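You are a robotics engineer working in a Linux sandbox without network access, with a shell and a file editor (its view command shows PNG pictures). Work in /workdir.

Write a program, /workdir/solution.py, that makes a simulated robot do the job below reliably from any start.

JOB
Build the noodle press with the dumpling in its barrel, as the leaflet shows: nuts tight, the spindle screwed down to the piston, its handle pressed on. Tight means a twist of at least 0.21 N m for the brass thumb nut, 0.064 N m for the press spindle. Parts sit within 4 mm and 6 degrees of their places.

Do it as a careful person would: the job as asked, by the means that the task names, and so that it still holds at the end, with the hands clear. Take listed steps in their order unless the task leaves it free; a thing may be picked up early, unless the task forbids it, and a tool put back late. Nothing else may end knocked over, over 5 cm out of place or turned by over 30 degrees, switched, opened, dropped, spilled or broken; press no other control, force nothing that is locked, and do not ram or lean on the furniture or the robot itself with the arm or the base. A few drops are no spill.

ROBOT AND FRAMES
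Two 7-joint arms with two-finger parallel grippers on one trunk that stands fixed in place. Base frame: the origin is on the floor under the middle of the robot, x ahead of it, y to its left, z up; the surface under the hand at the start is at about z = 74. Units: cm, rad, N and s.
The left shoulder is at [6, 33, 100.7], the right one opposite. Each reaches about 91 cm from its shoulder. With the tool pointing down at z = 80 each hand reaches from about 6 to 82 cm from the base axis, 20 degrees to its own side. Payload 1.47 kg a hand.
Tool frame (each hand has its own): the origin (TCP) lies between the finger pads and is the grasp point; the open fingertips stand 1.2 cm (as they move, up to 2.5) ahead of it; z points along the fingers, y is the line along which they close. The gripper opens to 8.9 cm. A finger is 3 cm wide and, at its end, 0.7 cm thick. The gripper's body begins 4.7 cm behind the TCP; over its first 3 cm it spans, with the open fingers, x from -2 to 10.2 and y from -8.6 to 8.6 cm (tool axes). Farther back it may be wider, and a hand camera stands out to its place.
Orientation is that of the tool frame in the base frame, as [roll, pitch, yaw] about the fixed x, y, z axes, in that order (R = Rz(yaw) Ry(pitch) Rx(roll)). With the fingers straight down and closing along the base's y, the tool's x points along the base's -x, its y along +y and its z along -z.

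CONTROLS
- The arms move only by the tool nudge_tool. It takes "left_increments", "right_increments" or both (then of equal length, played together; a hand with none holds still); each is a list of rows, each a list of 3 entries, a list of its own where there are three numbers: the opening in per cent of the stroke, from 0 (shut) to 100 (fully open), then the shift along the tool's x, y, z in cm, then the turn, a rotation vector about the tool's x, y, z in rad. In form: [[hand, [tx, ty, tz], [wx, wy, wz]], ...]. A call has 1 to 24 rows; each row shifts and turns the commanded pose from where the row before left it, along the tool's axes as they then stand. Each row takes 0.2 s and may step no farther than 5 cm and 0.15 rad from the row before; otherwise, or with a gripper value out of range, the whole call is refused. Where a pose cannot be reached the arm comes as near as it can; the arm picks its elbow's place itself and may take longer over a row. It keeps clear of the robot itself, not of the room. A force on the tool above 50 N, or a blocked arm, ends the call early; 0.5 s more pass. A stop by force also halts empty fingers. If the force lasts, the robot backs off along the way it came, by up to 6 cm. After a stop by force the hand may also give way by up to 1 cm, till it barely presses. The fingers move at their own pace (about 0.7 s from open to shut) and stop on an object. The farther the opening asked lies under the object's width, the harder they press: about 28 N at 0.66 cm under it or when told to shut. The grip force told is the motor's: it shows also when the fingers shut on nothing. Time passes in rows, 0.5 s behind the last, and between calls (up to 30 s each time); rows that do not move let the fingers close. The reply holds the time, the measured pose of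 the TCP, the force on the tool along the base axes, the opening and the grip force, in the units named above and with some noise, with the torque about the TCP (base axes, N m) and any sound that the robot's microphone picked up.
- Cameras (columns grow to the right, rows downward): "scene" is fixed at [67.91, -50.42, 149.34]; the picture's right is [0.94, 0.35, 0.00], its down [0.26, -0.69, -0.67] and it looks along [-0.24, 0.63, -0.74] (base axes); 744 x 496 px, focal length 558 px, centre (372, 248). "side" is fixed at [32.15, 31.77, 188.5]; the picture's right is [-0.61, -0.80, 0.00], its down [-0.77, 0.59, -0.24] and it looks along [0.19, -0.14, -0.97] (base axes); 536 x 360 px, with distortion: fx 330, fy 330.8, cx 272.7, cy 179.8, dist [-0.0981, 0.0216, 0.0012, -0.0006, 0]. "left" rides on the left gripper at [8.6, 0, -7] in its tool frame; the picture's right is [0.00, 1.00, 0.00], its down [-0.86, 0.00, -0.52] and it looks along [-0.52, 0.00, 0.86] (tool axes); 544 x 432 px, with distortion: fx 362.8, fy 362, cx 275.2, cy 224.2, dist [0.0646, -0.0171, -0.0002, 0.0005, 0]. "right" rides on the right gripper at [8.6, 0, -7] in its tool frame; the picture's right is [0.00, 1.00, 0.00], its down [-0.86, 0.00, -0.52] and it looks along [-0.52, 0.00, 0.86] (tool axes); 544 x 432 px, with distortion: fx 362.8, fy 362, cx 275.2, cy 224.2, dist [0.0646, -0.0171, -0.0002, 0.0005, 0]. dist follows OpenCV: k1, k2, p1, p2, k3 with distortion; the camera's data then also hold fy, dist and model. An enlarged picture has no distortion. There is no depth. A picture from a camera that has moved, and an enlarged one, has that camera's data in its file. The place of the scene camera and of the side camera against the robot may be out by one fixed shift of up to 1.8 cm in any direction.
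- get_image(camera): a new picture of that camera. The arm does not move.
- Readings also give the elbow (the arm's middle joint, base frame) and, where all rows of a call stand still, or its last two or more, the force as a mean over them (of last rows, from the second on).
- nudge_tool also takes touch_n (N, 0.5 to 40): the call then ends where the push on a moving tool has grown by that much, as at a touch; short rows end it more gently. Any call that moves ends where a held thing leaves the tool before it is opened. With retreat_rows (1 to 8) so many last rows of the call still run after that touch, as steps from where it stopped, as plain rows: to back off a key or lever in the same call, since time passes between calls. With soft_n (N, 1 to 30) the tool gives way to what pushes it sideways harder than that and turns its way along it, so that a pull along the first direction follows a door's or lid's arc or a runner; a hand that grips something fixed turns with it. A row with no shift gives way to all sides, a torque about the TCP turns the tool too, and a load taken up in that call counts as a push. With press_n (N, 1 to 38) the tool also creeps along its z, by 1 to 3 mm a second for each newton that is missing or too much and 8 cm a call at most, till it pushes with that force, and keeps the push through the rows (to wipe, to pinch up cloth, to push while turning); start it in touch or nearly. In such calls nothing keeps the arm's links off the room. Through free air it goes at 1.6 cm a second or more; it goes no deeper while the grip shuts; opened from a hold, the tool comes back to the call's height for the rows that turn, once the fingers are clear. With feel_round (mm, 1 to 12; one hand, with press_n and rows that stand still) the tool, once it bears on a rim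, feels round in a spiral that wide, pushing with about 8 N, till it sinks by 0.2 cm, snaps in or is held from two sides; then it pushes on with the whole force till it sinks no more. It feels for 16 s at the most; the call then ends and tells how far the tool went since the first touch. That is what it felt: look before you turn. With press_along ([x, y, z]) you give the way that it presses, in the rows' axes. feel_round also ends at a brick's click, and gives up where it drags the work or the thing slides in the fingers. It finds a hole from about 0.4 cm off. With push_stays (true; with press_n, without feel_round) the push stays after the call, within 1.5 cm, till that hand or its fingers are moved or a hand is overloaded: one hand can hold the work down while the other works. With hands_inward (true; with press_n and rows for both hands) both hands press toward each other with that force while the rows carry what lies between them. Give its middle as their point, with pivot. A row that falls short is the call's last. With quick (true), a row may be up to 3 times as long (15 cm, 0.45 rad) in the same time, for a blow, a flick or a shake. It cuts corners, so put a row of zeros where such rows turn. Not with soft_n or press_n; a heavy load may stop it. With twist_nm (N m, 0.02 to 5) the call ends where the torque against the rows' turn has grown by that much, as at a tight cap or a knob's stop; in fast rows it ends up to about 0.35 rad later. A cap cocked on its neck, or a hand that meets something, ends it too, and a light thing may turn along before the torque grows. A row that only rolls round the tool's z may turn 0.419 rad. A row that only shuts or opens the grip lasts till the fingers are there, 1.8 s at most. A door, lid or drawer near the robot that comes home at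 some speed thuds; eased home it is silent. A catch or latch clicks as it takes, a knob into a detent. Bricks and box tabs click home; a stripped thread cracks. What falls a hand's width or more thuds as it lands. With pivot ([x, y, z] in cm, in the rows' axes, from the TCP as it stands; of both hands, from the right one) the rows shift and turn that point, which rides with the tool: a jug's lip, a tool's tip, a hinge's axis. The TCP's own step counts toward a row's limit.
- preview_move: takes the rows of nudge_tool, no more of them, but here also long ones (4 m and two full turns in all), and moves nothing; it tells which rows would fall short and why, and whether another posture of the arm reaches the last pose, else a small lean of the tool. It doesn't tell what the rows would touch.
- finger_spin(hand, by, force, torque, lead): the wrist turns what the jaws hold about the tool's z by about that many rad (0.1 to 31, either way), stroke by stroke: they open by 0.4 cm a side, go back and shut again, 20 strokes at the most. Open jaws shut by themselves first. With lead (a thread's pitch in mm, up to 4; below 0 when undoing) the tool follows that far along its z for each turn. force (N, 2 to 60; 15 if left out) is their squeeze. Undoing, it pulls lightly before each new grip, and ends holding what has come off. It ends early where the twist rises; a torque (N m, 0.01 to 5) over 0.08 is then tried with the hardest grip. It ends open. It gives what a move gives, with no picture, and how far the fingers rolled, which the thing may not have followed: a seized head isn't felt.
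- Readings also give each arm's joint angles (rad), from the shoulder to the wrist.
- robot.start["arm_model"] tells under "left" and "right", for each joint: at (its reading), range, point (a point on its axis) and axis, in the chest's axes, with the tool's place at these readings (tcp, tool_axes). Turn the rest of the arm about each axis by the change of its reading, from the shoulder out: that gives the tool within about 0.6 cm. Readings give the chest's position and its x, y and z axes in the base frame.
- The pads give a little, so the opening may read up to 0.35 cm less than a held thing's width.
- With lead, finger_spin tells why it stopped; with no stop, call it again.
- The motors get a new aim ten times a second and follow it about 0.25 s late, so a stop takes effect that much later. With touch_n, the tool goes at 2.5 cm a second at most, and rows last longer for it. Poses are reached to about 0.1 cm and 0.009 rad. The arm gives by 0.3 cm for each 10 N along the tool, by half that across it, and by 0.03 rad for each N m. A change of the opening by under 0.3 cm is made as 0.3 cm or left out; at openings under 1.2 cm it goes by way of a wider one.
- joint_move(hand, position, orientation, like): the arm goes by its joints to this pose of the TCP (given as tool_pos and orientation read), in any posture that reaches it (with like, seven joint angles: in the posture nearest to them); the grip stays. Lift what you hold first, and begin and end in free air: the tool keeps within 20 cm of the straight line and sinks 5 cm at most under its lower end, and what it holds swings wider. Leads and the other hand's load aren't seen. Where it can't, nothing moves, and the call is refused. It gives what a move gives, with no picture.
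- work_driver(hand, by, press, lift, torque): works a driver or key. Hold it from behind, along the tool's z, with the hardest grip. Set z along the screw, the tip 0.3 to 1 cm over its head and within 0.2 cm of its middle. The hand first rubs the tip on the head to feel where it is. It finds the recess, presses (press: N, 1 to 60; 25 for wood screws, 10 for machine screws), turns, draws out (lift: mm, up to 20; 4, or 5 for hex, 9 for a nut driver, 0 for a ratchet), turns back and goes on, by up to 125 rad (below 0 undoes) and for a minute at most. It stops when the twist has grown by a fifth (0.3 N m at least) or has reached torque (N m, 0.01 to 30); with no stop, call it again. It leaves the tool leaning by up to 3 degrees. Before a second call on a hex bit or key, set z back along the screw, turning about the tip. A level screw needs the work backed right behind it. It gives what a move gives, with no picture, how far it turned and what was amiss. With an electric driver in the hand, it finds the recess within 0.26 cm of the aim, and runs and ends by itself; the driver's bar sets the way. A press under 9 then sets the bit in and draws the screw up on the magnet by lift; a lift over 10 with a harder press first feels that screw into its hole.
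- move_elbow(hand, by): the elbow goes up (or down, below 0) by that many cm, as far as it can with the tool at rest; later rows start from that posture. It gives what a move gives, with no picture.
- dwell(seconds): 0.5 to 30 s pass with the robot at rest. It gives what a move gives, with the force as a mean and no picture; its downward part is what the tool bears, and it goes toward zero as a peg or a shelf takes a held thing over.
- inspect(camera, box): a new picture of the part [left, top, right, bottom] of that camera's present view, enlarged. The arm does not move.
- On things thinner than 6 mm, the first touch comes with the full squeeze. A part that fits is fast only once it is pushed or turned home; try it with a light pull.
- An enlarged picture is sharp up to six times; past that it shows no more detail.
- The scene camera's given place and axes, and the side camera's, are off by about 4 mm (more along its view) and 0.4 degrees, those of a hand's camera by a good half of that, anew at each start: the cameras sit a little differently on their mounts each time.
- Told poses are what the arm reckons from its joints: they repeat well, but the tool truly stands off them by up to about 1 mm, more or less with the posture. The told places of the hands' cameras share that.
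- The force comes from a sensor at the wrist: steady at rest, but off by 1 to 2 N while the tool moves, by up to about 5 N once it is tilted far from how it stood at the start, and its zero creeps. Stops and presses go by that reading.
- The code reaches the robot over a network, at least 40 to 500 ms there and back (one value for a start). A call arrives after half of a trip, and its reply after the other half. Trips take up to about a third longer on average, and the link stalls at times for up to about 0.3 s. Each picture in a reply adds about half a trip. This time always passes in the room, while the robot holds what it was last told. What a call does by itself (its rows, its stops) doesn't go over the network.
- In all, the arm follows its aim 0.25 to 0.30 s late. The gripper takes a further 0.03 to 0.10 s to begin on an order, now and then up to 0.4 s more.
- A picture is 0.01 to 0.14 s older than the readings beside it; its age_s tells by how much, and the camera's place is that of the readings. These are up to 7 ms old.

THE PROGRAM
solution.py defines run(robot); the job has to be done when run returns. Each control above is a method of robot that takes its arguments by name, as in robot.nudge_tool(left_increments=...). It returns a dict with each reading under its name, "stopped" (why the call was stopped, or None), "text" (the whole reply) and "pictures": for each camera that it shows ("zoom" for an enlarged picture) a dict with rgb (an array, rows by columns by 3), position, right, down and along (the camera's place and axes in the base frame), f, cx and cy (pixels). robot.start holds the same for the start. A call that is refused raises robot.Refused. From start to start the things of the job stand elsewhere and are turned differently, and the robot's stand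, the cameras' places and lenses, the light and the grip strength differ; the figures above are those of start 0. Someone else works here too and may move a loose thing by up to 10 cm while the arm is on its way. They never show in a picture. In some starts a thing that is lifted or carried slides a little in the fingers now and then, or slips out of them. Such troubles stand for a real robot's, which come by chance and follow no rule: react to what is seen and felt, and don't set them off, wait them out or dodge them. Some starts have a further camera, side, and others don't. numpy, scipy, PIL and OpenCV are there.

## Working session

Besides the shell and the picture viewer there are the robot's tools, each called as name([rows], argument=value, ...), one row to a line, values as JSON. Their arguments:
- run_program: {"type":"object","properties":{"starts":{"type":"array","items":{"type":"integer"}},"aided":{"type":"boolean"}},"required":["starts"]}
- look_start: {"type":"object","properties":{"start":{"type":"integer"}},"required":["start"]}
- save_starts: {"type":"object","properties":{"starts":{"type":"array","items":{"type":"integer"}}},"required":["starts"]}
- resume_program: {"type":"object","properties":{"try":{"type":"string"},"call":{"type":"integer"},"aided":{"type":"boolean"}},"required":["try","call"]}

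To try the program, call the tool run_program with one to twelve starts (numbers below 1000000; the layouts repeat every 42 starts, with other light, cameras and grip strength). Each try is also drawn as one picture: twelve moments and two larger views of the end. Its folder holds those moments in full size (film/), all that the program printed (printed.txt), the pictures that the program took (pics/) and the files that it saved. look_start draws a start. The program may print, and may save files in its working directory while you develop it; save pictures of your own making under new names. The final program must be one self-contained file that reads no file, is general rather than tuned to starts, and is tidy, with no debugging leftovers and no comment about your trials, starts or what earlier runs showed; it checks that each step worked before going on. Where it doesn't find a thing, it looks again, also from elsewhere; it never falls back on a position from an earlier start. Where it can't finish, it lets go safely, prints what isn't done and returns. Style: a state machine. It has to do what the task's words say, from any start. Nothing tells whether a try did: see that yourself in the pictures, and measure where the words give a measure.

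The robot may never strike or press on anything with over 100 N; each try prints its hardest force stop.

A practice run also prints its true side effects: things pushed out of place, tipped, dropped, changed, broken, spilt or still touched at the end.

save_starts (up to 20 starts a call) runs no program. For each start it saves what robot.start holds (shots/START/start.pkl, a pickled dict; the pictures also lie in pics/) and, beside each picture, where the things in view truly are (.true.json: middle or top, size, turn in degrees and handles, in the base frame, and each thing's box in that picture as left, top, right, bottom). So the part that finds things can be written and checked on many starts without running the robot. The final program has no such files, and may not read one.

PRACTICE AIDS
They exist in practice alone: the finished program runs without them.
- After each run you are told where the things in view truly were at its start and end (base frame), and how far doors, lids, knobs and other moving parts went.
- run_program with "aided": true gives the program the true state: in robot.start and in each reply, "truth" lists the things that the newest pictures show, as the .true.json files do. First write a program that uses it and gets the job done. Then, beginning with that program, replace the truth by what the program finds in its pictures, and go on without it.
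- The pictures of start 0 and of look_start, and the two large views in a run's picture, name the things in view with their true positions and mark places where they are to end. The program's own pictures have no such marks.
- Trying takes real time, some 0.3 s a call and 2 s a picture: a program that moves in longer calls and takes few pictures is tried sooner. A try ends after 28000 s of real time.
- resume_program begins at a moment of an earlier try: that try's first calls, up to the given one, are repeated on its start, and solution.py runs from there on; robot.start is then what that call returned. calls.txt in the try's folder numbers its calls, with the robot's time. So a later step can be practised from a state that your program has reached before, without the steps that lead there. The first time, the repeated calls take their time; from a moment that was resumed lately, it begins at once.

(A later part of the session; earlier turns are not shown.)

```bash
cd /workdir && cat dev/z_debug.py tools/build.py tools/lg.sh tools/dry.py && cat tools/vis.py && ls; ls runs 2>/dev/null | tail -5
```

```text
# ======================= development wrapper =======================
import io, pickle, base64, time, traceback, zlib
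np.set_printoptions(suppress=True, precision=2, linewidth=200)
_G = globals()
class _P(pickle.Pickler):
    def persistent_id(s, o):
        if isinstance(o, type) and _G.get(o.__name__) is o and o is not Rotation: return ('c', o.__name__)
        if isinstance(o, Link): return ('l', 0)
        if isinstance(o, np.ndarray) and o.size > 200000: return ('n', 0)
        if isinstance(o, Step): return ('s', o.kind)
def _dumps(o):
    b = io.BytesIO(); _P(b).dump(o); return b.getvalue()
def _loads(b, link):
    class U(pickle.Unpickler):
        def persistent_load(s, i): return _G[i[1]] if i[0] == 'c' else link if i[0] == 'l' else None if i[0] == 'n' else STEPS[i[1]]
    return U(io.BytesIO(b)).load()
_D = dict(n=0, job=None, state=None, snaps=[], looks=[], log=None, pics=0, truth=[])
def _log(*a):
    if _D['log'] is None: _D['log'] = open('log.txt', 'w')
    print(*a, file=_D['log'], flush=True)
_call0 = Link.call
def _call(self, control, **k):
    try: r = _call0(self, control, **k)
    finally: _D['n'] += 1
    hand = k.get('hand') or k.get('camera') or ('left' if 'left_increments' in k else 'right' if 'right_increments' in k else (_D['job'].arm.hand if _D['job'].arm else 'left'))
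    opts = {a: (np.round(b, 2).tolist() if not isinstance(b, str) else b) for a, b in k.items() if 'incre' not in a and a not in ('hand', 'camera', 'press_along', 'like', 'orientation', 'position')}
    rows = k.get(hand + '_increments')
    extra = [l for l in r['text'].split('\n') if not l.startswith(('clock', 'left_', 'right_', 'chest', 'left joints', 'right joints', 'picture'))]
    if hand in ('left', 'right'):
        g = lambda n: np.array(r[f'{hand}_{n}'])
        _log(f"   #{_D['n']} [{r['clock']:.1f}] {hand[0].upper()} {control[:5]} {len(rows) if rows else ''} {opts or ''} p{g('tool_pos')} f{g('ft_force')} t{g('ft_torque')} w{g('width')} g{g('gripper_force')} q{g('joint angles')[[2,3,6]]}", ' | '.join(extra)[:200] if control != 'get_image' else '')
    if control == 'get_image': _D['pics'] += 1; _D['truth'] = r.get('truth', [])
    return r
Link.call = _call
_look0 = Arm.look
def _look(self):
    v = _look0(self); job = _D['job']
    _D['looks'].append(dict(n=_D['n'], pic=_D['pics'], hand=self.hand, state=_D['state'].name, job=zlib.compress(_dumps(job)), p=self.pose.p, R=self.pose.R, width=self.width, truth=_D['truth']))
    if job.todo and _D['state'].name != 'SURVEY':
        for t in _D['truth']:
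            if t['name'].endswith(job.step.kind) and job.part and norm(np.array(t['centre']) - job.part.middle) < 6:
                _log('      TRUE', t['name'], t['centre'], t['yaw'], t['tilt'], t['foot_top_z'])
    return v
Arm.look = _look
_fit0 = fit
def fit(views, groups, reach, others=(), mount_play=np.zeros(6)):
    before = [g.bodies[0].pose for g in groups]
    x = _fit0(views, groups, reach, others, mount_play)
    if _D['state'].name not in ('SURVEY', 'SEARCH'):
        for g, b in zip(groups, before):
            o = g.bodies[0]; l = likeness(views, g.bodies, others)
            _log(f"      fit {o.kind}{'+' if len(g.bodies) > 1 else ''} d{o.pose.p - b.p} r{rotvec(o.pose.R @ b.R.T) * 57.3} -> {o.pose.p} top {o.top} yaw {o.pose.yaw * 57.3:.1f} like {l if l is None else round(l, 2)}")
    return x
_enter0 = Job.enter
def _save():
    pickle.dump(dict(snaps=_D['snaps'], looks=_D['looks']), open('state.pkl', 'wb'))
def _enter(self, state):
    _D['state'] = state
    _D['snaps'].append((_D['n'], state.name, self.todo[0].kind if self.todo else '', zlib.compress(_dumps(self))))
    if STOP and state.name == STOP[0] and len(self.todo) <= STOP[1]: return State.FINISH if STOP[0] != 'FINISH' else State.END
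    p = self.plan
    _log(f"{state.name} {self.todo[0].kind if self.todo else ''} call {_D['n']} t {self.link.reply['clock']:.0f}", f"{p.arm.hand} lean {p.take.lean} facing {p.take.facing*57.3:.0f}->{p.put.facing*57.3:.0f} {'relay' if p.spot else ''}" if state.name == 'REACH' else '')
    try:
        nxt = _enter0(self, state)
    except Trouble as e:
        _log('TROUBLE', e); print(f"  (call {_D['n']}, {state.name})"); _D['troubles'] = _D.get('troubles', 0) + 1
        if _D['troubles'] > MAXTROUBLE: return State.END
        raise
    finally:
        _save()
    if state.name == 'SURVEY':
        _log('mounts', [a.mount.round(3).tolist() for a in self.arms])
        for b in self.scene.loose + self.scene.press: _log('   ', b.kind, b.pose.p, round(b.pose.yaw * 57.3, 1))
    if state.name == 'CHECK': _log('      verdict', getattr(self, 'verdict', ''))
    if nxt.name == 'SEARCH': print(f"  search {self.step.kind} after {state.name} (call {_D['n']})")
    return nxt
Job.enter = _enter
def run(robot):
    try:
        if RESUME:
            link = Link(robot); n, state, blob = RESUME
            job = _loads(zlib.decompress(base64.b64decode(blob)), link); _D['n'] = n; _D['job'] = job; _D['state'] = State[state]
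            if 'experiment' in _G: return experiment(job)
            job.run(State[state])
        else:
            _D['job'] = job = Job(robot); job.run()
        print('clock', job.link.reply['clock'], 'calls', _D['n'], 'left to do', len(job.todo))
    except Exception:
        print(traceback.format_exc()); _log(traceback.format_exc())
"""build.py [final] [resume=RUN:CALL[:STATE]] [stop=STATE:N] [max=N] [exp=FILE]"""
import sys,glob,pickle,base64
a=dict(x.split('=') if '=' in x else (x,1) for x in sys.argv[1:])
s=''.join(open(f).read() for f in sorted(glob.glob('/workdir/src/[a-y]_*.py')))
if 'final' not in a:
    res=None
    if 'resume' in a:
        run,call,*st=a['resume'].split(':'); d=glob.glob(f'/workdir/runs/{run}*')[0]
        sn=[x for x in pickle.load(open(d+'/state.pkl','rb'))['snaps'] if x[0]==int(call) and (not st or x[1]==st[0])][0]
        res=(sn[0],sn[1],base64.b64encode(sn[3]).decode()); print('resume',d,sn[:3])
    stop=(a['stop'].split(':')[0],int(a['stop'].split(':')[1])) if 'stop' in a else None
    s+=f"\nRESUME={res!r}\nSTOP={stop!r}\nMAXTROUBLE={int(a.get('max',99))}\n"+open('/workdir/dev/z_debug.py').read()
    if 'exp' in a: s+=open(a['exp']).read()
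open('/workdir/solution.py','w').write(s); compile(s,'s','exec'); print(len(s.split('\n')),'lines')
#!/bin/bash
# lg.sh RUN FROMCALL TOCALL
awk -v a=${2:-0} -v b=${3:-99999} '/^   #[0-9]+/{n=substr($1,2)+0} n>=a&&n<=b' /workdir/runs/$1*/log.txt | sed -e "s/; the commanded pose now lies on the row's line, as far along as the tool got//" -e 's/the force on the tool changed by as much as was asked/TOUCH/' -e 's/; the commanded pose is now the measured one//' -e 's/  */ /g' -e 's/\[ /[/g' -e 's/ \]/]/g' -e 's/(\(left\|right\) hand)//' -e "s/'//g"| grep -v "get_i"
"""dry run of solution.py with a kinematic fake robot and no vision"""
import sys,os; sys.path.insert(0,'/workdir/tools')
import plan42,pickle,numpy as np
from scipy.spatial.transform import Rotation
os.makedirs('/tmp/dry',exist_ok=True); os.chdir('/tmp/dry')
G={'__name__':'solution'}; exec(compile(open('/workdir/solution.py').read(),'solution.py','exec'),G)
Pose,rot=G['Pose'],G['rot']
class Fake:
    class Refused(Exception): pass
    def __init__(s,n):
        s.start=pickle.load(open(f'/workdir/shots/{n}/start.pkl','rb')); s.r={k:v for k,v in s.start.items() if k not in('pictures','arm_model')}; s.turned=0
    def pose(s,h): return Pose(s.r[h+'_tool_pos'],Rotation.from_euler('xyz',s.r[h+'_orientation']).as_matrix())
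    def set(s,h,P): s.r[h+'_tool_pos']=P.p.tolist(); s.r[h+'_orientation']=Rotation.from_matrix(P.R).as_euler('xyz').tolist()
    def nudge_tool(s,left_increments=None,right_increments=None,**k):
        h='left' if left_increments else 'right'; rows=left_increments or right_increments; assert 1<=len(rows)<=24
        job=G['_D']['job']; s.r['stopped']=None; s.r['text']=''
        for o,t,w in rows:
            assert 0<=o<=100.0001 and np.linalg.norm(t)<=5 and (np.linalg.norm(w)<=0.15 or (not any(t) and not any(w[:2]) and abs(w[2])<0.419)),(o,t,w)
            P=s.pose(h)@Pose(t,rot(w)); s.r['clock']+=0.2
            if 'twist_nm' in k:
                s.turned+=np.linalg.norm(w)
                if s.turned>37: s.r['stopped']='twist'; break
            st=G['_D']['state'].name
            if st in('SEAT',) and job.arm.load and (P@job.arm.hold).p[2]<job.scene.place(job.step).p[2]-0.05: s.r['stopped']='touch'; s.r['text']='heard: snap'; s.turned=0; break
            s.set(h,P); w=o*0.0889
            tight=job.todo and w<job.step.width and st not in('SURVEY','PRESS')
            s.r[h+'_width']=job.step.width if tight else w; s.r[h+'_gripper_force']=5 if tight else 0
        s.r['clock']+=0.8; return dict(s.r)
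    def joint_move(s,hand,position,orientation,like):
        s.r[hand+'_tool_pos']=position; s.r[hand+'_orientation']=orientation; s.r[hand+'_joint angles']=like; return dict(s.r)
    def dwell(s,seconds): s.r['clock']+=seconds; return dict(s.r)
    def get_image(s,camera): return dict(text='',stopped=None,pictures={camera:s.start['pictures'][camera]})
for n in map(int,sys.argv[1:]):
    _,_,sc=plan42.setup(n); B=G['Body']; cp=lambda L:[B(b.kind,Pose(b.pose.p,b.pose.R)) for b in L]
    trays=[G['Tray'](t.pose(np.array([[-16.9,-19.5,0],[16.9,-19.5,0],[16.9,19.5,0],[-16.9,19.5,0]]))[:,:2]) for t in sc.trays]
    def stock(self,views): self.scene.loose,self.scene.press,self.scene.holders,self.scene.trays=cp(sc.loose),cp(sc.press),cp(sc.holders),trays
    G['Job'].take_stock=stock; G['find_trays']=lambda *a:trays; G['likeness']=lambda *a:0.8; G['_fit0']=lambda *a:np.zeros(6); G['_D']['n']=0
    print('start',n); G['run'](Fake(n))
import sys,json,glob,os,time,importlib.util,pickle
import numpy as np,cv2
from PIL import Image
sys.path.insert(0,'/workdir/tools')
src=''.join(open(f).read() for f in sorted(glob.glob('/workdir/src/[a-y]_*.py')))
open('/tmp/sol_mod.py','w').write(src)
sys.path.insert(0,'/tmp')
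from sol_mod import *
import sol_mod as S
from mont import mont
np.set_printoptions(suppress=True,precision=3,linewidth=200)
CAMR=np.array([[0,1,0],[-0.8564,0,-0.5163],[-0.5163,0,0.8564]]).T
def pic(f):
    c=json.load(open(f.replace('.png','.json'))); c['rgb']=np.array(Image.open(f).convert('RGB')); return c
def toolof(c):
    R=np.array([c['right'],c['down'],c['along']]).T@CAMR.T
    R=Rotation.from_matrix(R).as_matrix()
    return Pose(np.array(c['position'])-R@CAMERA,R)
def load(f,width=8.89,mount=np.zeros(6),tool=None):
    c=pic(f)
    if tool is None and ('left' in os.path.basename(f) or 'right' in os.path.basename(f)): tool=toolof(c)
    v=View(c,tool,width,mount); v.name=f; return v
def draw(view,bodies,others=(),k=2,crop=None,spacing=0.25,out=700):
    im=np.clip(view.rgb,0,255).astype(np.uint8)
    P,T=outline(bodies,view,others); s=view.shows(P); uv=view.project(P)[0]
    if crop is None: lo=np.zeros(2); sz=view.size.astype(float)
    else:
        u=uv[s] if s.any() else uv
        c=(u.min(0)+u.max(0))/2; h=(u.max(0)-u.min(0)).max()/2*1.12+6; lo=c-h; sz=np.array([2*h,2*h]); k=out/(2*h)
    M=np.array([[k,0,-lo[0]*k],[0,k,-lo[1]*k]])
    im=cv2.warpAffine(im,M,(int(sz[0]*k),int(sz[1]*k)),flags=cv2.INTER_CUBIC)
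    for p,ok in zip(uv,s):
        q=((p-lo)*k*16).astype(int)
        if np.abs(q).max()<1e6: cv2.circle(im,tuple(map(int,q)),20,(255,0,0) if ok else (0,255,255),-1,cv2.LINE_AA,4)
    return Image.fromarray(im)
def truth_bodies(start):
    T={}
    for f in glob.glob(f'/workdir/shots/{start%42}/pics/*.true.json'):
        for t in json.load(open(f))['things']: T[tuple(t['centre'])]=t
    return [body_of(t) for t in T.values()]
def body_of(t):
    kind=t['name'].split()[-1]; yaw=rad(t['yaw']+90); c=np.array(t['centre']); c[2]=t['foot_top_z'][0]
    if kind in('plate','yoke'): c-=polar(1.8,yaw)
    return Body(kind,upright(c,yaw))
def world(start):
    B=truth_bodies(start); get=lambda k:sorted([b for b in B if b.kind==k],key=lambda b:-b.pose.p[1])
    n=get('nut'); l=get('leg')
    if len(n)<3: B.append(Body('nut',upright(2*n[1].pose.p-n[0].pose.p)))
    if not get('spindle'): B.append(Body('spindle',upright(l[2].pose.p+(l[2].pose.p-l[1].pose.p)*9.5/7.5)))
    B.append(Body('handle',get('cup')[0].pose@Pose([8.3,3,0])))
    return B
def survey_views(run):
    Rf=sorted(glob.glob(f'/workdir/runs/{run}/pics/*right.png')); Lf=sorted(glob.glob(f'/workdir/runs/{run}/pics/*left.png'))
    if len(Lf)>15: Lf=[Lf[0]]+Lf[2:]
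    return [load(f) for f in Lf],[load(f) for f in Rf]
MP=np.array([.3,.3,.3,.006,.006,.006])
def calibrated(run):
    B=world(int(run.split('start')[1])); L,R=survey_views(run)
    B[-1]=search(L[3:5]+L[9:10],'handle',Pose(),B[-1].pose.p,(4,4),2)[0][1]
    G=lambda:[Group([b],[.1,.1,0,0,0,0.02*bool(b.shape.period)] if b.kind!='handle' else [1,1,0,0,0,.05]) for b in B]
    ml=fit(L,G(),0.6,mount_play=MP); mr=fit(R,G(),0.6,mount_play=MP)
    fit(L+R,G(),0.3)
    return B,L,R,ml,mr
import io,zlib
class _L: pass
def unpick(b,link=None):
    class U(pickle.Unpickler):
        def persistent_load(s,i): return getattr(S,i[1]) if i[0]=='c' else link if i[0]=='l' else None if i[0]=='n' else STEPS[i[1]]
    return U(io.BytesIO(zlib.decompress(b))).load()
def looks(run):
    d=glob.glob(f'/workdir/runs/{run}*')[0]; out={}
    L=pickle.load(open(d+'/state.pkl','rb'))['looks']
    F=sorted([f for f in glob.glob(d+'/pics/*.png') if not os.path.basename(f).startswith('000')],key=lambda f:int(os.path.basename(f).split('_')[0]))
    for l in L:
        best=[f for f in F if f.endswith(l['hand']+'.png')]
        if 'pos' not in globals().setdefault('_POS',{}).get(d,{}):
            _POS[d]={'pos':{f:np.array(json.load(open(f.replace('.png','.json')))['position']) for f in F}}
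        cam=l['p']+l['R']@CAMERA
        k=l['pic']-1+len(F)-L[-1]['pic']
        l['file']=min(best,key=lambda f:norm(_POS[d]['pos'][f]-cam)+0.02*abs(F.index(f)-k)); out[l['n']]=l
    return out
def getlook(l,mount=None):
    link=_L(); job=unpick(l['job'],link); arm=[a for a in job.arms if a.hand==l['hand']][0]
    link.reply={l['hand']+'_tool_pos':l['p'],l['hand']+'_orientation':Rotation.from_matrix(l['R']).as_euler('xyz'),l['hand']+'_width':l['width']}
    v=View(pic(l['file']),Pose(l['p'],l['R']),l['width'],arm.mount if mount is None else mount); v.name=l['file']
    return job,arm,v
def bright(im,g=0.55): return Image.fromarray((255*(np.array(im)/255.)**g).astype(np.uint8))
def sheet(ims,cols,out):
    w=max(i.width for i in ims); h=max(i.height for i in ims); rows=-(-len(ims)//cols); M=Image.new('RGB',(w*cols,h*rows))
    for k,i in enumerate(ims): M.paste(i,(k%cols*w,k//cols*h))
    M.save(out)
dev
pics
runs
shots
solution.py
src
start0
tools
v
030_start25
030_start3
030_start31
030_start7
031_start13
```

```bash
cd /workdir && tools/lg.sh 030_start7 20 120 | cut -c1-210
```

```text
 #21 [44.6] R nudge 14 p[44.1 -58.95 109.92] f[0.3 -0.1 0.1] t[0.03 0.03 -0.01] w8.87 g0.0 q[-0.34 1.71 0.02] 
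 #22 [47.8] L nudge 13 p[43.19 64.55 105.85] f[0.7 0. -0.2] t[-0.01 0.09 0.] w8.87 g0.1 q[-0.13 1.74 1.34] 
 #24 [53.3] L nudge 24 p[54.03 38.59 105.84] f[0.3 -0.1 0.3] t[0. 0.04 0.] w8.87 g0.1 q[0.12 1.76 -1.23] 
 #25 [54.3] L nudge 2 p[54.51 37.51 105.84] f[0.3 0.2 0.1] t[-0.04 0.05 0.] w8.87 g0.2 q[0.13 1.75 -1.34] 
 #27 [58.6] L nudge 18 p[47.12 50.29 104.03] f[0.1 1. -0.3] t[-0.12 -0.01 -0.07] w8.87 g0.0 q[0.23 2.48 -0.15] 
mounts [[-0.252, 0.252, 0.213, 0.001, -0.001, 0.003], [-0.075, 0.167, 0.11, 0.0, -0.005, 0.001]]
 dish [40.72 39.95 74.4] 0.0
 barrel [52.73 -22.89 74.4] 0.0
 plate [40.27 60.41 74.4] -0.1
 cup [51.74 38.89 74.4] 0.0
 piston [44.19 -13.4 74.4] 0.0
 yoke [55.76 60.4 74.4] 119.9
 dumpling [38.68 -22.96 74.4] 0.0
 nut [37.14 -13.42 74.4] 0.0
 nut [37.12 1.6 74.4] 0.0
 nut [37.09 -5.9 74.4] 0.0
 sleeve [52.71 -13.37 74.4] 0.0
 sleeve [52.69 -5.84 74.4] 0.0
 sleeve [52.67 1.7 74.4] 0.0
 spindle [62.28 -22.85 74.5] 0.0
 leg [62.22 -13.33 74.5] 0.0
 handle [61.28 41.41 74.4] 0.9
 leg [62.2 -5.81 74.5] 0.0
 leg [62.18 1.71 74.5] 0.0
 foot [51.24 19.89 74.] 0.0
CHOOSE dish call 28 t 59 
REACH dish call 28 t 59 left lean 1 facing 345->0 
 #29 [82.0] L nudge 1 p[47.13 50.29 104.03] f[0.1 1. -0.3] t[-0.11 -0.01 -0.06] w1.6 g0.0 q[0.23 2.48 -0.15] 
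 #30 [85.2] L nudge 13 p[42.69 47.64 82.86] f[2.1 -0.1 -1.6] t[-0.12 0.3 -0.19] w1.57 g0.1 q[-0.13 2.06 -1.12] 
 TRUE catch dish [40.7, 40.0, 75.2] -90.0 0 [74.4, 76.1]
 fit dish d[0.04 -0.08 0.] r[0. 0. 0.] -> [40.76 39.87 74.4] top [40.76 39.87 76.1] yaw 0.0 like 0.89
 #32 [86.1] L nudge 1 p[42.88 47.64 79.96] f[1.9 -0.6 -1.2] t[-0.04 0.25 -0.17] w1.57 g0.0 q[-0.12 2.07 -1.16] 
 TRUE catch dish [40.7, 40.0, 75.2] -90.0 0 [74.4, 76.1]
 fit dish d[-0.03 0.03 0.] r[0. 0. 0.] -> [40.73 39.9 74.4] top [40.73 39.9 76.1] yaw 0.0 like 0.85
GRASP dish call 33 t 86 
 #34 [88.5] L nudge 8 {touch_n: 7} p[42.32 45.79 77.23] f[2.6 0.8 0.6] t[-0.07 0.3 -0.2] w1.57 g0.1 q[-0.1 2.14 -1.17] 
 #35 [89.4] L nudge 1 p[42.29 45.76 77.18] f[1.7 -1.5 0.2] t[-0.15 0.29 -0.15] w0.43 g26.0 q[-0.1 2.14 -1.17] 
 #36 [91.0] L nudge 5 p[42.23 45.75 80.62] f[1.6 -0.5 -1.8] t[-0.04 0.23 -0.16] w0.43 g25.7 q[-0.11 2.14 -1.13] 
ALIGN dish call 36 t 91 
 #37 [93.3] L nudge 8 p[48.28 25.87 85.4] f[1.6 0. -2.1] t[-0.13 0.2 -0.14] w0.43 g25.7 q[0.1 2.34 -0.67] 
 TRUE catch dish [48.4, 20.3, 83.4] -74.0 1 [82.3, 84.4]
 fit dish d[-0.01 0.01 -0.13] r[0.97 0.8 -0.55] -> [48.33 19.89 82.44] top [48.34 19.86 84.14] yaw 14.7 like 0.85
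 fit dish d[-0.01 -0.02 -0.01] r[-0.03 0.11 -0.08] -> [48.32 19.87 82.43] top [48.33 19.84 84.13] yaw 14.7 like 0.85
 fit foot d[0.02 -0.06 -0.] r[0. 0. -0.03] -> [51.25 19.83 74.] top [51.25 19.83 77.2] yaw -0.0 like 0.72
 #39 [95.0] L nudge 4 p[51.24 25.91 79.77] f[1.6 0. -1.8] t[-0.11 0.19 -0.14] w0.43 g26.0 q[0.11 2.23 -0.76] 
 TRUE catch dish [51.3, 20.3, 77.8] -74.0 1 [76.8, 78.7]
 fit dish d[-0.07 -0.02 -0.07] r[0.24 -0.03 0.02] -> [51.23 19.85 76.81] top [51.24 19.84 78.51] yaw 14.8 like 0.88
 fit dish d[-0.01 -0.04 -0.02] r[-0.13 -0.01 0.] -> [51.21 19.81 76.78] top [51.23 19.81 78.48] yaw 14.8 like 0.88
 fit foot d[-0.04 0.04 -0.] r[0. 0. 0.02] -> [51.21 19.87 74.] top [51.21 19.87 77.2] yaw -0.0 like 0.68
SEAT dish call 40 t 95 
 #41 [96.2] L nudge 2 p[51.2 25.99 79.47] f[1.5 -0.1 -2.4] t[-0.15 0.17 -0.14] w0.43 g26.4 q[0.11 2.24 -0.78] 
 #42 [99.3] L nudge 13 {touch_n: 5} p[51.15 25.99 78.26] f[1.3 -0.2 -1.6] t[-0.21 0.18 -0.13] w0.43 g25.7 q[0.12 2.24 -0.81] 
 #43 [101.0] L nudge 5 {touch_n: 4} p[51.18 25.95 78.16] f[1.3 -0.5 -1.4] t[-0.24 0.19 -0.11] w0.43 g26.3 q[0.12 2.24 -0.81] stopped in row 5 : TOUCH
RELEASE dish call 43 t 101 
 #44 [102.0] L nudge 1 p[51.15 26.05 78.26] f[1.8 0.3 0.2] t[-0.18 0.17 -0.12] w1.57 g0.0 q[0.12 2.24 -0.81] 
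 #45 [103.1] L nudge 3 p[51.06 28.03 80.82] f[1.6 0. -2.] t[-0.19 0.19 -0.15] w1.6 g0.0 q[0.09 2.23 -0.78] 
CHECK dish call 45 t 103 
 TRUE catch dish [51.3, 20.3, 76.2] -74.0 0 [75.4, 77.1]
 #47 [105.9] L nudge 10 p[63.03 25.06 94.79] f[0.9 -0.5 -0.5] t[0.07 0.15 -0.04] w1.6 g0.1 q[-0.01 1.26 0.48] 
 TRUE catch dish [51.3, 20.3, 76.2] -74.0 0 [75.4, 77.1]
 fit foot+ d[0.02 0.01 -0.] r[0. 0. -0.1] -> [51.23 19.88 74.] top [51.23 19.88 77.2] yaw -0.1 like 0.74
 fit dish d[0.06 0.26 0.04] r[-0.62 0.53 -0.] -> [51.3 20.13 75.44] top [51.31 20.15 77.14] yaw -0.1 like 0.88
 verdict ([0.877898550629325, 0.8872056267428823], array([0.06, 0.26, 0.04]), 0.014253353005875236)
CHOOSE leg call 48 t 106 
REACH leg call 48 t 106 left lean 0 facing 285->15 
 #49 [107.6] L nudge 1 p[63.05 25.09 94.82] f[1. -0.5 -0.4] t[0.07 0.15 -0.04] w3.01 g0.0 q[-0.01 1.26 0.48] 
 #50 [111.6] L nudge 17 p[62.1 1.67 102.39] f[0.7 0.3 0.] t[-0.05 0.11 -0.01] w3.01 g0.0 q[0.3 0.93 -0.72] 
 TRUE press leg [62.2, 1.5, 84.4] -90.0 0 [74.5, 94.4]
 fit leg d[0.03 -0.34 0.] r[0. 0. 0.] -> [62.22 1.37 74.5] top [62.22 1.37 94.4] yaw 0.0 like 0.61
 #52 [112.7] L nudge 1 p[62.2 1.37 99.36] f[0.4 -0.2 -0.3] t[0.03 0.06 0.] w3.01 g0.0 q[0.31 1.05 -0.7] 
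 TRUE press leg [62.2, 1.5, 84.4] -90.0 0 [74.5, 94.4]
 fit leg d[0. -0.01 0.] r[0. 0. 0.] -> [62.22 1.36 74.5] top [62.22 1.36 94.4] yaw 0.0 like 0.61
GRASP leg call 53 t 113 
 #54 [117.2] L nudge 19 {touch_n: 7} p[62.23 1.33 90.67] f[0.5 -0.1 -0.1] t[0.01 0.08 0.] w3.01 g0.1 q[0.3 1.27 -0.69] 
 #55 [118.4] L nudge 1 p[62.23 1.33 90.72] f[0.4 -0.1 0.] t[0.02 0.04 -0.01] w0.76 g27.6 q[0.3 1.27 -0.69] 
 #56 [120.0] L nudge 5 p[62.21 1.29 94.28] f[0.5 -0.1 -1.9] t[0.01 0.08 -0.01] w0.76 g27.7 q[0.31 1.2 -0.7] 
ALIGN leg call 56 t 120 
 #57 [123.4] L nudge 14 p[58.5 19.98 96.86] f[0.7 0.1 -1.9] t[0. 0.1 0.] w0.76 g27.9 q[0.04 1.75 0.51] 
 TRUE press leg [58.4, 20.0, 90.6] 0.0 0 [80.6, 100.5]
 fit leg d[0. -0.03 0.] r[0.03 -0.26 0.] -> [58.53 19.87 80.65] top [58.39 19.88 100.54] yaw 89.7 like 0.59
 fit leg d[0.02 0. -0.] r[0.03 -0.18 0.] -> [58.55 19.87 80.64] top [58.34 19.87 100.54] yaw 89.7 like 0.58
 fit foot+ d[0.02 0.05 -0.] r[0. 0. -0.01] -> [51.25 19.93 74.] top [51.25 19.93 77.2] yaw -0.1 like 0.73
 #59 [124.9] L nudge 3 p[58.59 19.97 94.3] f[0.5 0.3 -1.5] t[-0.04 0.07 -0.01] w0.76 g28.0 q[0.04 1.78 0.51] 
 TRUE press leg [58.4, 20.0, 88.0] 0.0 0 [78.1, 98.0]
 fit leg d[-0.04 -0.05 -0.] r[-0.06 0.12 0.] -> [58.42 19.83 78.08] top [58.47 19.83 97.98] yaw 90.1 like 0.59
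 fit leg d[-0. -0. -0.] r[-0. 0.01 0.] -> [58.42 19.83 78.08] top [58.48 19.83 97.98] yaw 90.1 like 0.59
 fit foot+ d[-0.03 -0.02 0.] r[0. 0. -0.] -> [51.22 19.91 74.] top [51.22 19.91 77.2] yaw -0.1 like 0.69
SEAT leg call 60 t 125 
 #61 [126.2] L nudge 2 p[58.51 20.03 93.95] f[0.4 0. -1.3] t[0. 0.06 0.] w0.76 g27.9 q[0.04 1.79 0.51] 
 #62 [129.9] L nudge 16 {touch_n: 5} p[58.52 20.08 92.31] f[0.5 -0.3 -1.7] t[0.02 0.09 0.] w0.76 g28.2 q[0.04 1.82 0.51] 
 #63 [133.5] L nudge 15 {touch_n: 14} p[58.71 20.02 91.72] f[-0.9 0.8 10.3] t[0.08 0.26 0.] w0.76 g27.9 q[0.04 1.83 0.51] 
RELEASE leg call 63 t 134 
 #64 [135.3] L nudge 1 p[58.7 20.02 91.71] f[0.5 0.1 -0.6] t[-0.01 0.08 0.] w3.01 g0.1 q[0.04 1.83 0.51] 
 #65 [137.3] L nudge 6 p[58.51 20.07 99.5] f[0.4 -0.3 -0.8] t[0.05 0.06 -0.01] w3.01 g0.0 q[0.04 1.69 0.51] 
 #66 [138.1] L nudge 1 p[58.71 20.05 100.38] f[0.5 0. -0.3] t[0.01 0.09 -0.01] w3.01 g0.1 q[0.04 1.66 0.51] 
CHECK leg call 66 t 138 
 TRUE press leg [58.2, 20.0, 85.4] 0.0 0 [75.5, 95.4]
 #68 [139.8] L nudge 5 p[61.83 21.57 109.42] f[0.4 0. -0.2] t[0.01 0.06 -0.01] w3.01 g0.0 q[0.01 1.22 0.65] 
 TRUE press leg [58.2, 20.0, 85.4] 0.0 0 [75.5, 95.4]
 fit foot+ d[-0.18 0. -0.] r[0. 0. 0.09] -> [51.05 19.91 74.] top [51.05 19.91 77.2] yaw -0.0 like 0.76
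 fit leg d[-0.04 0.02 -0.02] r[0. 0.35 0.] -> [58.2 19.92 75.48] top [58.32 19.92 95.38] yaw -0.0 like 0.67
 verdict ([0.6825300029293344, 0.6475451085805259], array([-0.04, 0.02, -0.02]), 0.006125640157632473)
CHOOSE leg call 69 t 140 
REACH leg call 69 t 140 left lean 15 facing 285->195 
 #70 [141.3] L nudge 1 p[61.82 21.55 109.4] f[0.4 -0.1 -0.2] t[0.02 0.05 -0.01] w3.01 g0.0 q[0.01 1.22 0.65] 
 #71 [145.3] L nudge 17 p[61.71 -3.44 102.34] f[0.5 -0.4 -1.4] t[0. 0.05 -0.03] w3.01 g0.2 q[0.37 1.21 -0.73] 
 TRUE press leg [62.2, -6.0, 84.4] -90.0 0 [74.5, 94.4]
 fit leg d[0. -0.33 0.] r[0. 0. 0.] -> [62.21 -6.14 74.5] top [62.21 -6.14 94.4] yaw 0.0 like 0.66
 #73 [146.4] L nudge 1 p[61.45 -3.66 99.38] f[0.6 0. -1.6] t[-0.05 0.07 -0.04] w3.01 g0.1 q[0.37 1.31 -0.73] 
 TRUE press leg [62.2, -6.0, 84.4] -90.0 0 [74.5, 94.4]
 fit leg d[0. 0.01 0.] r[0. 0. 0.] -> [62.21 -6.13 74.5] top [62.21 -6.13 94.4] yaw 0.0 like 0.69
GRASP leg call 74 t 146 
 #75 [150.9] L nudge 19 {touch_n: 7} p[62.26 -5.93 91.15] f[0.2 0.3 -1.3] t[-0.09 0.03 -0.02] w3.01 g0.1 q[0.35 1.36 -0.72] 
 #76 [151.9] L nudge 1 p[62.24 -5.93 91.16] f[0. 0. -1.] t[-0.06 0.07 -0.02] w0.76 g27.9 q[0.36 1.35 -0.72] 
 #77 [153.5] L nudge 5 p[62.2 -5.9 94.65] f[0.5 0.2 -2.9] t[-0.06 0.06 -0.04] w0.76 g27.8 q[0.36 1.3 -0.72] 
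ALIGN leg call 77 t 154 
 #78 [156.5] L nudge 11 p[47.15 26.25 100.28] f[0.1 0. -2.5] t[-0.02 -0.01 -0.01] w0.76 g27.8 q[0.14 2.35 -0.86] 
 TRUE press leg [47.3, 26.2, 93.6] -60.0 0 [83.6, 103.6]
 fit leg d[0.05 -0.08 0.01] r[-0.26 -0.17 -0.] -> [47.36 26.05 83.63] top [47.24 26.11 103.53] yaw 30.2 like 0.59
 fit leg d[0. -0.01 0.] r[-0.05 -0.02 -0.] -> [47.36 26.04 83.63] top [47.24 26.12 103.53] yaw 30.2 like 0.59
 fit foot+ d[0.01 -0.05 -0.] r[0. 0. 0.01] -> [51.06 19.86 74.] top [51.06 19.86 77.2] yaw -0.0 like 0.74
 #80 [158.2] L nudge 4 p[47.38 26.21 94.72] f[0. 0.1 -2.5] t[-0.03 -0.03 -0.01] w0.76 g27.8 q[0.15 2.45 -0.89] 
 TRUE press leg [47.4, 26.2, 88.0] -60.0 0 [78.1, 98.0]
 fit leg d[-0.02 0.02 0.] r[-0.02 -0.01 -0.] -> [47.51 26.03 78.07] top [47.45 26.1 97.97] yaw 30.2 like 0.64
 fit leg d[0. -0.01 0.01] r[-0.04 -0.02 -0.] -> [47.51 26.03 78.08] top [47.44 26.11 97.97] yaw 30.2 like 0.64
SEAT leg call 81 t 158 
 #82 [159.3] L nudge 2 p[47.4 26.22 94.36] f[0.4 0.2 -2.4] t[-0.06 0.03 -0.02] w0.76 g27.9 q[0.15 2.45 -0.89] 
 #83 [163.1] L nudge 16 {touch_n: 5} p[47.43 26.2 92.92] f[0.2 0.2 -2.3] t[-0.06 0. -0.02] w0.76 g27.8 q[0.15 2.47 -0.9] 
 #84 [167.5] L nudge 17 {touch_n: 14} p[47.52 26.13 92.16] f[-0.1 0.1 -0.7] t[-0.09 0.02 -0.02] w0.76 g28.4 q[0.15 2.48 -0.91] stopped in row 17 : TOUCH
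RELEASE leg call 84 t 168 
 #85 [168.4] L nudge 1 p[47.53 26.14 92.16] f[0. 0.3 -0.9] t[-0.06 -0.02 -0.01] w3.01 g0.0 q[0.15 2.48 -0.91] 
 #86 [170.3] L nudge 6 p[45.88 27.72 100.58] f[0.2 0.6 -1.] t[-0.11 0. -0.03] w3.01 g0.1 q[0.1 2.38 -0.89] 
CHECK leg call 86 t 170 
 TRUE press leg [47.4, 26.2, 85.4] -60.0 0 [75.5, 95.4]
 #88 [172.1] L nudge 5 p[48.02 27.19 109.63] f[0.2 0.7 -1.8] t[-0.19 -0.05 -0.06] w3.01 g0.1 q[-0.04 2.24 -1.1] 
 TRUE press leg [47.4, 26.2, 85.4] -60.0 0 [75.5, 95.4]
 fit foot+ d[-0.03 0.04 -0.] r[0. 0. 0.] -> [51.02 19.9 74.] top [51.02 19.9 77.2] yaw -0.0 like 0.71
 fit leg d[-0.02 0.04 -0.] r[0.2 0.14 0.] -> [47.41 26.17 75.5] top [47.46 26.1 95.4] yaw 120.0 like 0.63
 verdict ([0.6589999411073323, 0.5923458424894671], array([-0.02, 0.04, -0.]), 0.00430154551391424)
CHOOSE leg call 89 t 172 
REACH leg call 89 t 172 right lean 0 facing 0->180 
 #90 [174.0] R nudge 1 p[44.09 -58.96 110.01] f[0.1 0.2 0.6] t[-0.03 0.01 0.] w2.95 g0.1 q[-0.33 1.71 0.02] 
 #91 [178.0] L nudge 17 p[43.91 58.99 109.87] f[0.4 -0.2 -0.7] t[0.03 0.07 -0.01] w3.01 g0.1 q[-0.09 1.73 0.01] 
 #92 [181.6] R nudge 15 p[62.27 -13.33 102.28] f[-0.1 0. 0.4] t[-0.01 -0.01 0.01] w2.95 g0.1 q[0.13 1.31 0.37] 
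 TRUE press leg [62.2, -13.5, 84.4] -90.0 0 [74.5, 94.4]
 fit leg d[-0.01 0.04 0.] r[0. 0. 0.] -> [62.21 -13.29 74.5] top [62.21 -13.29 94.4] yaw 0.0 like 0.44
 #94 [182.7] R nudge 1 p[62.16 -13.3 99.38] f[-0.1 0.3 -0.1] t[-0.03 -0.01 0.] w2.95 g0.1 q[0.13 1.41 0.37] 
 TRUE press leg [62.2, -13.5, 84.4] -90.0 0 [74.5, 94.4]
 fit leg d[-0.03 -0.05 0.] r[0. 0. 0.] -> [62.18 -13.34 74.5] top [62.18 -13.34 94.4] yaw 0.0 like 0.46
GRASP leg call 95 t 183 
 #96 [187.2] R nudge 19 {touch_n: 7} p[62.24 -13.37 90.79] f[-0.2 0.2 0.5] t[-0.03 -0.03 0.] w2.95 g0.1 q[0.12 1.58 0.38] 
 #97 [188.2] R nudge 1 p[62.24 -13.37 90.79] f[-0.3 0.1 0.6] t[-0.02 -0.03 0.] w0.79 g27.8 q[0.12 1.58 0.38] 
 #98 [189.8] R nudge 5 p[62.19 -13.35 94.34] f[-0.1 0.3 -1.] t[-0.04 -0.01 -0.01] w0.79 g27.9 q[0.13 1.52 0.37] 
ALIGN leg call 98 t 190 
 #99 [193.1] R nudge 12 p[47.51 13.83 96.8] f[-0.3 0.3 -0.8] t[-0.04 -0.04 0.] w0.79 g28.3 q[0.39 1.26 -0.08] 
 TRUE press leg [47.6, 13.6, 90.5] -30.0 0 [80.5, 100.4]
 fit leg d[-0.02 0.1 0.01] r[0.1 -0.07 0.] -> [47.52 13.71 80.52] top [47.45 13.87 100.42] yaw 59.9 like 0.44
 fit leg d[0.01 -0. 0.01] r[-0.04 -0.03 0.] -> [47.53 13.71 80.53] top [47.44 13.88 100.43] yaw 59.9 like 0.44
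 fit foot+ d[-0.23 0.19 -0.] r[0. 0. 0.] -> [50.8 20.09 74.] top [50.8 20.09 77.2] yaw -0.0 like 0.74
 #101 [194.5] R nudge 3 p[47.24 13.82 94.35] f[-0.3 0.1 -1.1] t[0. -0.06 -0.01] w0.79 g28.3 q[0.39 1.35 -0.07] 
 TRUE press leg [47.3, 13.7, 88.0] -30.0 0 [78.1, 98.0]
 fit leg d[0.03 -0.03 0.01] r[-0.06 -0.05 -0.] -> [47.29 13.89 78.09] top [47.19 13.81 97.99] yaw 59.9 like 0.55
 fit leg d[0.01 -0. 0.01] r[-0.01 -0.04 -0.] -> [47.3 13.89 78.1] top [47.19 13.81 98.] yaw 59.9 like 0.56
 fit foot+ d[-0.01 -0.05 -0.] r[0. 0. 0.] -> [50.78 20.04 74.] top [50.78 20.04 77.2] yaw -0.0 like 0.75
SEAT leg call 102 t 194 
 #103 [195.8] R nudge 2 p[47.28 13.82 93.93] f[-0.4 0.1 -0.9] t[-0.02 -0.07 -0.01] w0.79 g28.1 q[0.39 1.34 -0.07] 
 #104 [199.4] R nudge 15 {touch_n: 5} p[47.2 13.74 92.45] f[-0.1 0.5 -0.9] t[-0.02 -0.06 0.01] w0.79 g27.9 q[0.38 1.38 -0.07] 
 #105 [203.2] R nudge 16 {touch_n: 14} p[47.33 13.93 91.79] f[-0.7 -1.2 11.9] t[-0.09 -0.01 0.] w0.79 g28.2 q[0.38 1.39 -0.07] 
RELEASE leg call 105 t 203 
 #106 [205.2] R nudge 1 p[47.32 13.93 91.78] f[-0.3 0.2 0.6] t[-0.02 -0.04 -0.01] w3.01 g0.0 q[0.38 1.39 -0.07] 
 #107 [207.0] R nudge 6 p[47.26 13.83 99.51] f[-0.3 0.2 0.2] t[-0.02 -0.05 0.] w3.01 g0.1 q[0.39 1.2 -0.09] 
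 #108 [207.7] R nudge 1 p[47.3 13.82 100.48] f[-0.6 -0.1 0.4] t[-0.01 -0.08 -0.01] w3.01 g0.0 q[0.39 1.18 -0.09] 
CHECK leg call 108 t 208 
 TRUE press leg [47.4, 13.8, 85.4] -30.0 0 [75.5, 95.4]
 #110 [210.1] R nudge 8 p[47.04 14.93 109.74] f[-0.3 0.4 0.5] t[-0.08 -0.01 -0.05] w3.01 g0.1 q[0.41 1.71 0.06] 
 TRUE press leg [47.4, 13.8, 85.4] -30.0 0 [75.5, 95.4]
 fit foot+ d[0.1 0.13 -0.] r[0. 0. 0.29] -> [50.89 20.17 74.] top [50.89 20.17 77.2] yaw 0.3 like 0.67
 fit leg d[-0.01 -0.02 0.] r[0.03 -0.03 0.] -> [47.3 13.9 75.5] top [47.29 13.89 95.4] yaw -119.7 like 0.62
 verdict ([0.6076886565477335, 0.6407428985399802], array([-0.01, -0.02, 0.]), 0.0007881951292136876)
CHOOSE plate call 111 t 210 
REACH plate call 111 t 210 left lean 0 facing 330->330 
 #112 [211.6] L nudge 1 p[43.91 58.96 109.85] f[0.2 0.1 0.] t[0. 0.04 -0.01] w3.53 g0.1 q[-0.09 1.73 0.] 
 #113 [216.4] R nudge 21 p[44.03 -59.06 109.89] f[0. 0. 0.6] t[0. 0. 0.] w3.01 g0.1 q[-0.39 1.72 0.01] 
 #114 [219.2] L nudge 11 p[42.2 63.84 83.22] f[0. 0.2 -0.4] t[-0.02 -0.01 -0.01] w3.53 g0.1 q[-0.14 2.19 -1.26] 
 TRUE three-cornered plate [42.0, 60.5, 74.8] -90.0 0 [74.4, 75.2]
 fit plate d[-0. -0.01 -0.] r[0. 0. 0.06] -> [40.26 60.4 74.4] top [40.26 60.4 75.2] yaw -0.0 like 0.94
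 #116 [220.1] L nudge 1 p[42.24 63.87 80.28] f[0.3 0.1 0.1] t[-0.01 0.03 -0.02] w3.53 g0.1 q[-0.13 2.22 -1.28] 
 TRUE three-cornered plate [42.0, 60.5, 74.8] -90.0 0 [74.4, 75.2]
 fit plate d[-0.01 -0.02 0.] r[0. 0. -0.02] -> [40.26 60.39 74.4] top [40.26 60.39 75.2] yaw -0.0 like 0.93
GRASP plate call 117 t 220 
 #118 [222.4] L nudge 8 {touch_n: 7} p[42.28 63.78 76.94] f[0.5 -0.1 -0.5] t[0.02 0.07 -0.01] w3.53 g0.1 q[-0.12 2.22 -1.28] 
 #119 [223.4] L nudge 1 p[42.28 63.77 76.95] f[0.6 0.6 -0.5] t[0.02 0.04 -0.07] w2.52 g28.2 q[-0.12 2.22 -1.28] 
 #120 [225.0] L nudge 5 p[42.23 63.74 80.51] f[0.4 -0.2 -4.5] t[0.19 -0.02 -0.01] w2.52 g28.0 q[-0.13 2.22 -1.26] 
ALIGN plate call 120 t 225 
```

```bash
cd /workdir && for r in 0 7 25; do echo "== $r"; grep -E "^CHECK|verdict" runs/030_start$r/log.txt | paste - - | sed -e 's/call [0-9]* t [0-9]*//' -e 's/array//' -e 's/\([0-9]\.[0-9][0-9]\)[0-9]*/\1/g' | cut -c7-120 | grep -E "dump|nut|spindle|handle|dish|piston|cup"; done; tools/lg.sh 030_start7 | awk '/^GRASP dumpling/,/^CHOOSE piston/' | cut -c1-170
```

```text
== 0
dish  	      verdict ([0.81, 0.88], ([0.15, 0.38, 0.15]), 0.02)
cup  	      verdict ([0.72, 0.73], ([ 0.08, -0.07,  0.1 ]), 0.01)
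dumpling  	      verdict ([0.79, 0.74], ([ 0.04,  0.11, -0.23]), 0.00)
piston  	      verdict ([0.73, 0.80], ([ 0.05,  0.  , -0.08]), 0.00)
nut  	      verdict ([0.49, 0.69], ([-0.03,  0.02, -0.1 ]), 0.01)
nut  	      verdict ([0.70, 0.63], ([ 0.01,  0.08, -0.15]), 0.02)
nut  	      verdict ([0.62, 0.76], ([ 0.1 ,  0.05, -0.01]), 0.02)
spindle  	      verdict ([0.63, 0.65], ([ 0.41, -0.03,  0.04]), 0.05)
handle  	      verdict ([0.56, 0.53], ([ 0.01, -0.02,  0.14]), 0.02)
== 7
dish  	      verdict ([0.87, 0.88], ([0.06, 0.26, 0.04]), 0.01)
cup  	      verdict ([0.71, 0.81], ([ 0.02, -0.15,  0.15]), 0.01)
dumpling  	      verdict ([0.83, 0.76], ([-0.01, -0.08, -0.01]), 0.00)
piston  	      verdict ([0.68, 0.63], ([ 0.09,  0.02, -0.07]), 0.00)
nut  	      verdict ([0.50, 0.57], ([-0.07,  0.03,  0.  ]), 0.00)
nut  	      verdict ([0.72, 0.67], ([0.01, 0.  , 0.02]), 0.03)
nut  	      verdict ([0.56, 0.86], ([-0.1 ,  0.05, -0.04]), 0.00)
spindle  	      verdict ([0.68, 0.76], ([0.03, 0.01, 0.07]), 0.00)
handle  	      verdict ([0.57, 0.51], ([-0.01, -0.15,  0.33]), 0.03)
== 25
dish  	      verdict ([0.87, 0.83], ([0.06, 0.23, 0.1 ]), 0.01)
cup  	      verdict ([0.71, 0.59], ([ 0.05, -0.12,  0.16]), 0.00)
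dumpling  	      verdict ([0.88, 0.83], ([ 0.11,  0.04, -0.05]), 0.00)
piston  	      verdict ([0.67, 0.58], ([ 0.16, -0.05,  0.09]), 0.01)
nut  	      verdict ([0.57, 0.54], ([ 0.  , -0.  , -0.07]), 0.00)
nut  	      verdict ([0.68, 0.62], ([ 0.05,  0.03, -0.06]), 0.03)
nut  	      verdict ([0.49, 0.85], ([-0.02, -0.18,  0.2 ]), 0.02)
spindle  	      verdict ([0.74, 0.70], ([ 0.02,  0.02, -0.  ]), 0.00)
handle  	      verdict ([0.58, 0.54], ([-0.01,  0.  ,  0.24]), 0.03)
GRASP dumpling call 179 t 320 
 #180 [322.9] L nudge 10 {touch_n: 7} p[38.74 -23.07 78.59] f[0.4 0. -0.2] t[0. 0.07 -0.01] w5.8 g0.0 q[0.3 1.37 0.92] 
 #181 [324.4] L nudge 1 p[38.74 -23.08 78.63] f[0.6 -0.3 0.] t[0.01 0.07 -0.01] w3.89 g1.5 q[0.3 1.37 0.92] 
 #182 [325.4] L dwell {seconds: 0.5} p[38.74 -23.08 78.63] f[0.6 -0.4 0.] t[0. 0.08 -0.01] w3.89 g1.6 q[0.3 1.37 0.92] 
 #183 [326.5] L dwell {seconds: 0.5} p[38.74 -23.08 78.63] f[0.6 -0.3 0.1] t[0. 0.08 -0.01] w3.89 g0.9 q[0.3 1.37 0.92] 
 #184 [327.6] L dwell {seconds: 0.5} p[38.74 -23.08 78.63] f[0.5 -0.3 0.] t[0.01 0.06 -0.01] w3.89 g1.3 q[0.3 1.37 0.92] 
 #185 [328.6] L dwell {seconds: 0.5} p[38.74 -23.08 78.63] f[0.5 -0.3 -0.1] t[0. 0.07 0.] w3.89 g1.3 q[0.3 1.37 0.92] 
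 #186 [329.4] L nudge 1 p[38.74 -23.08 78.64] f[0.4 -0.1 0.] t[0.03 0.07 -0.02] w3.67 g2.7 q[0.3 1.37 0.92] 
 #187 [330.5] L dwell {seconds: 0.5} p[38.74 -23.08 78.64] f[0.4 0. 0.] t[0.02 0.06 -0.01] w3.67 g2.4 q[0.3 1.37 0.92] 
 #188 [331.5] L dwell {seconds: 0.5} p[38.74 -23.08 78.64] f[0.3 0. 0.] t[0.03 0.06 -0.01] w3.67 g2.7 q[0.3 1.37 0.92] 
 #189 [332.6] L dwell {seconds: 0.5} p[38.74 -23.08 78.64] f[0.5 0. 0.] t[0.01 0.09 -0.01] w3.67 g2.3 q[0.3 1.37 0.92] 
 #190 [333.6] L dwell {seconds: 0.5} p[38.74 -23.08 78.64] f[0.4 0. 0.] t[0.01 0.07 0.] w3.67 g3.5 q[0.3 1.37 0.92] 
 #191 [335.2] L nudge 5 p[38.69 -23.06 82.08] f[0.6 0. -1.4] t[0.02 0.09 -0.01] w3.67 g2.3 q[0.31 1.35 0.91] 
ALIGN dumpling call 191 t 335 
 #192 [339.4] L nudge 17 p[48. 19.85 97.63] f[0.4 -0.4 -0.7] t[0.07 0.07 -0.01] w3.67 g2.6 q[0.05 2.13 0.3] 
 TRUE rice dumpling [47.9, 19.9, 94.8] -79.0 0 [93.1, 96.5]
 fit dumpling d[0.31 0. -0.08] r[0. -0.44 -0.] -> [48.27 19.86 93.31] top [48.24 19.85 96.71] yaw 15.1 like 0.22
 fit dumpling d[0.03 -0. -0.] r[-0. -0.02 -0.] -> [48.31 19.86 93.31] top [48.27 19.85 96.71] yaw 15.1 like 0.23
 fit foot+ d[-0.03 0.01 -0.] r[0. 0. -0.] -> [51.02 19.92 74.] top [51.02 19.92 77.2] yaw 0.1 like 0.77
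 fit barrel d[0.01 -0.13 -0.] r[0. 0. 0.] -> [50.98 19.71 83.6] top [50.98 19.71 89.78] yaw 0.1 like 0.84
 #194 [341.0] L nudge 3 p[50.78 19.69 94.99] f[0.5 -0.3 -0.5] t[0.04 0.08 -0.01] w3.67 g2.3 q[0.05 2.07 0.28] 
 TRUE rice dumpling [50.7, 19.7, 92.2] -79.0 0 [90.5, 93.9]
 fit dumpling d[-0.33 -0.02 0.05] r[-0.02 0.52 -0.] -> [50.72 19.66 90.72] top [50.74 19.66 94.12] yaw 15.2 like 0.53
 fit dumpling d[-0.03 0.02 0.03] r[0.01 0.08 -0.] -> [50.69 19.68 90.74] top [50.72 19.68 94.14] yaw 15.2 like 0.49
 fit foot+ d[-0. -0.01 -0.] r[0. 0. 0.03] -> [51.02 19.91 74.] top [51.02 19.91 77.2] yaw 0.2 like 0.73
 fit barrel d[-0.01 0. -0.] r[0. 0. -0.] -> [50.97 19.71 83.6] top [50.97 19.71 89.78] yaw 0.2 like 0.7
SEAT dumpling call 195 t 341 
 #196 [342.3] L nudge 2 p[50.96 19.68 94.53] f[-0.3 -0.5 -1.] t[0.08 -0.03 0.] w3.67 g2.1 q[0.05 2.09 0.29] 
 #197 [345.9] L nudge 15 {touch_n: 5} p[50.98 19.69 93.04] f[0.2 -0.3 -1.] t[0.05 0.04 0.01] w3.67 g2.2 q[0.05 2.11 0.29] 
 #198 [347.6] L nudge 6 {touch_n: 4} p[51. 19.71 92.41] f[0.2 -0.3 -1.2] t[0.04 0.04 -0.01] w3.67 g2.1 q[0.05 2.12 0.29] 
RELEASE dumpling call 198 t 348 
 #199 [348.6] L nudge 1 p[50.99 19.69 92.51] f[0. -0.3 -0.7] t[0.05 0.01 -0.01] w5.76 g0.1 q[0.05 2.12 0.29] 
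 #200 [349.8] L nudge 3 p[50.96 19.71 96.6] f[0.4 -0.1 -0.7] t[0.02 0.06 -0.01] w5.76 g0.0 q[0.05 2.05 0.29] 
CHECK dumpling call 200 t 350 
 TRUE rice dumpling [50.9, 19.7, 85.3] -79.0 0 [83.6, 87.0]
 #202 [351.6] L nudge 5 p[54.45 21.32 105.67] f[0.2 -0.6 -0.3] t[0.09 0.03 -0.01] w5.76 g0.0 q[0.02 1.71 0.65] 
 TRUE rice dumpling [50.9, 19.7, 85.3] -79.0 0 [83.6, 87.0]
 fit foot+ d[0.02 0. -0.] r[0. 0. -0.01] -> [51.04 19.91 74.] top [51.04 19.91 77.2] yaw 0.2 like 0.77
 fit dumpling d[-0.01 -0.08 -0.01] r[0.28 -0.14 0.] -> [50.98 19.63 83.59] top [50.97 19.61 86.99] yaw 0.2 like 0.8
 verdict ([0.8300750726278933, 0.7659652477742555], array([-0.01, -0.08, -0.01]), 0.0054356189698361425)
CHOOSE piston call 203 t 352 
```

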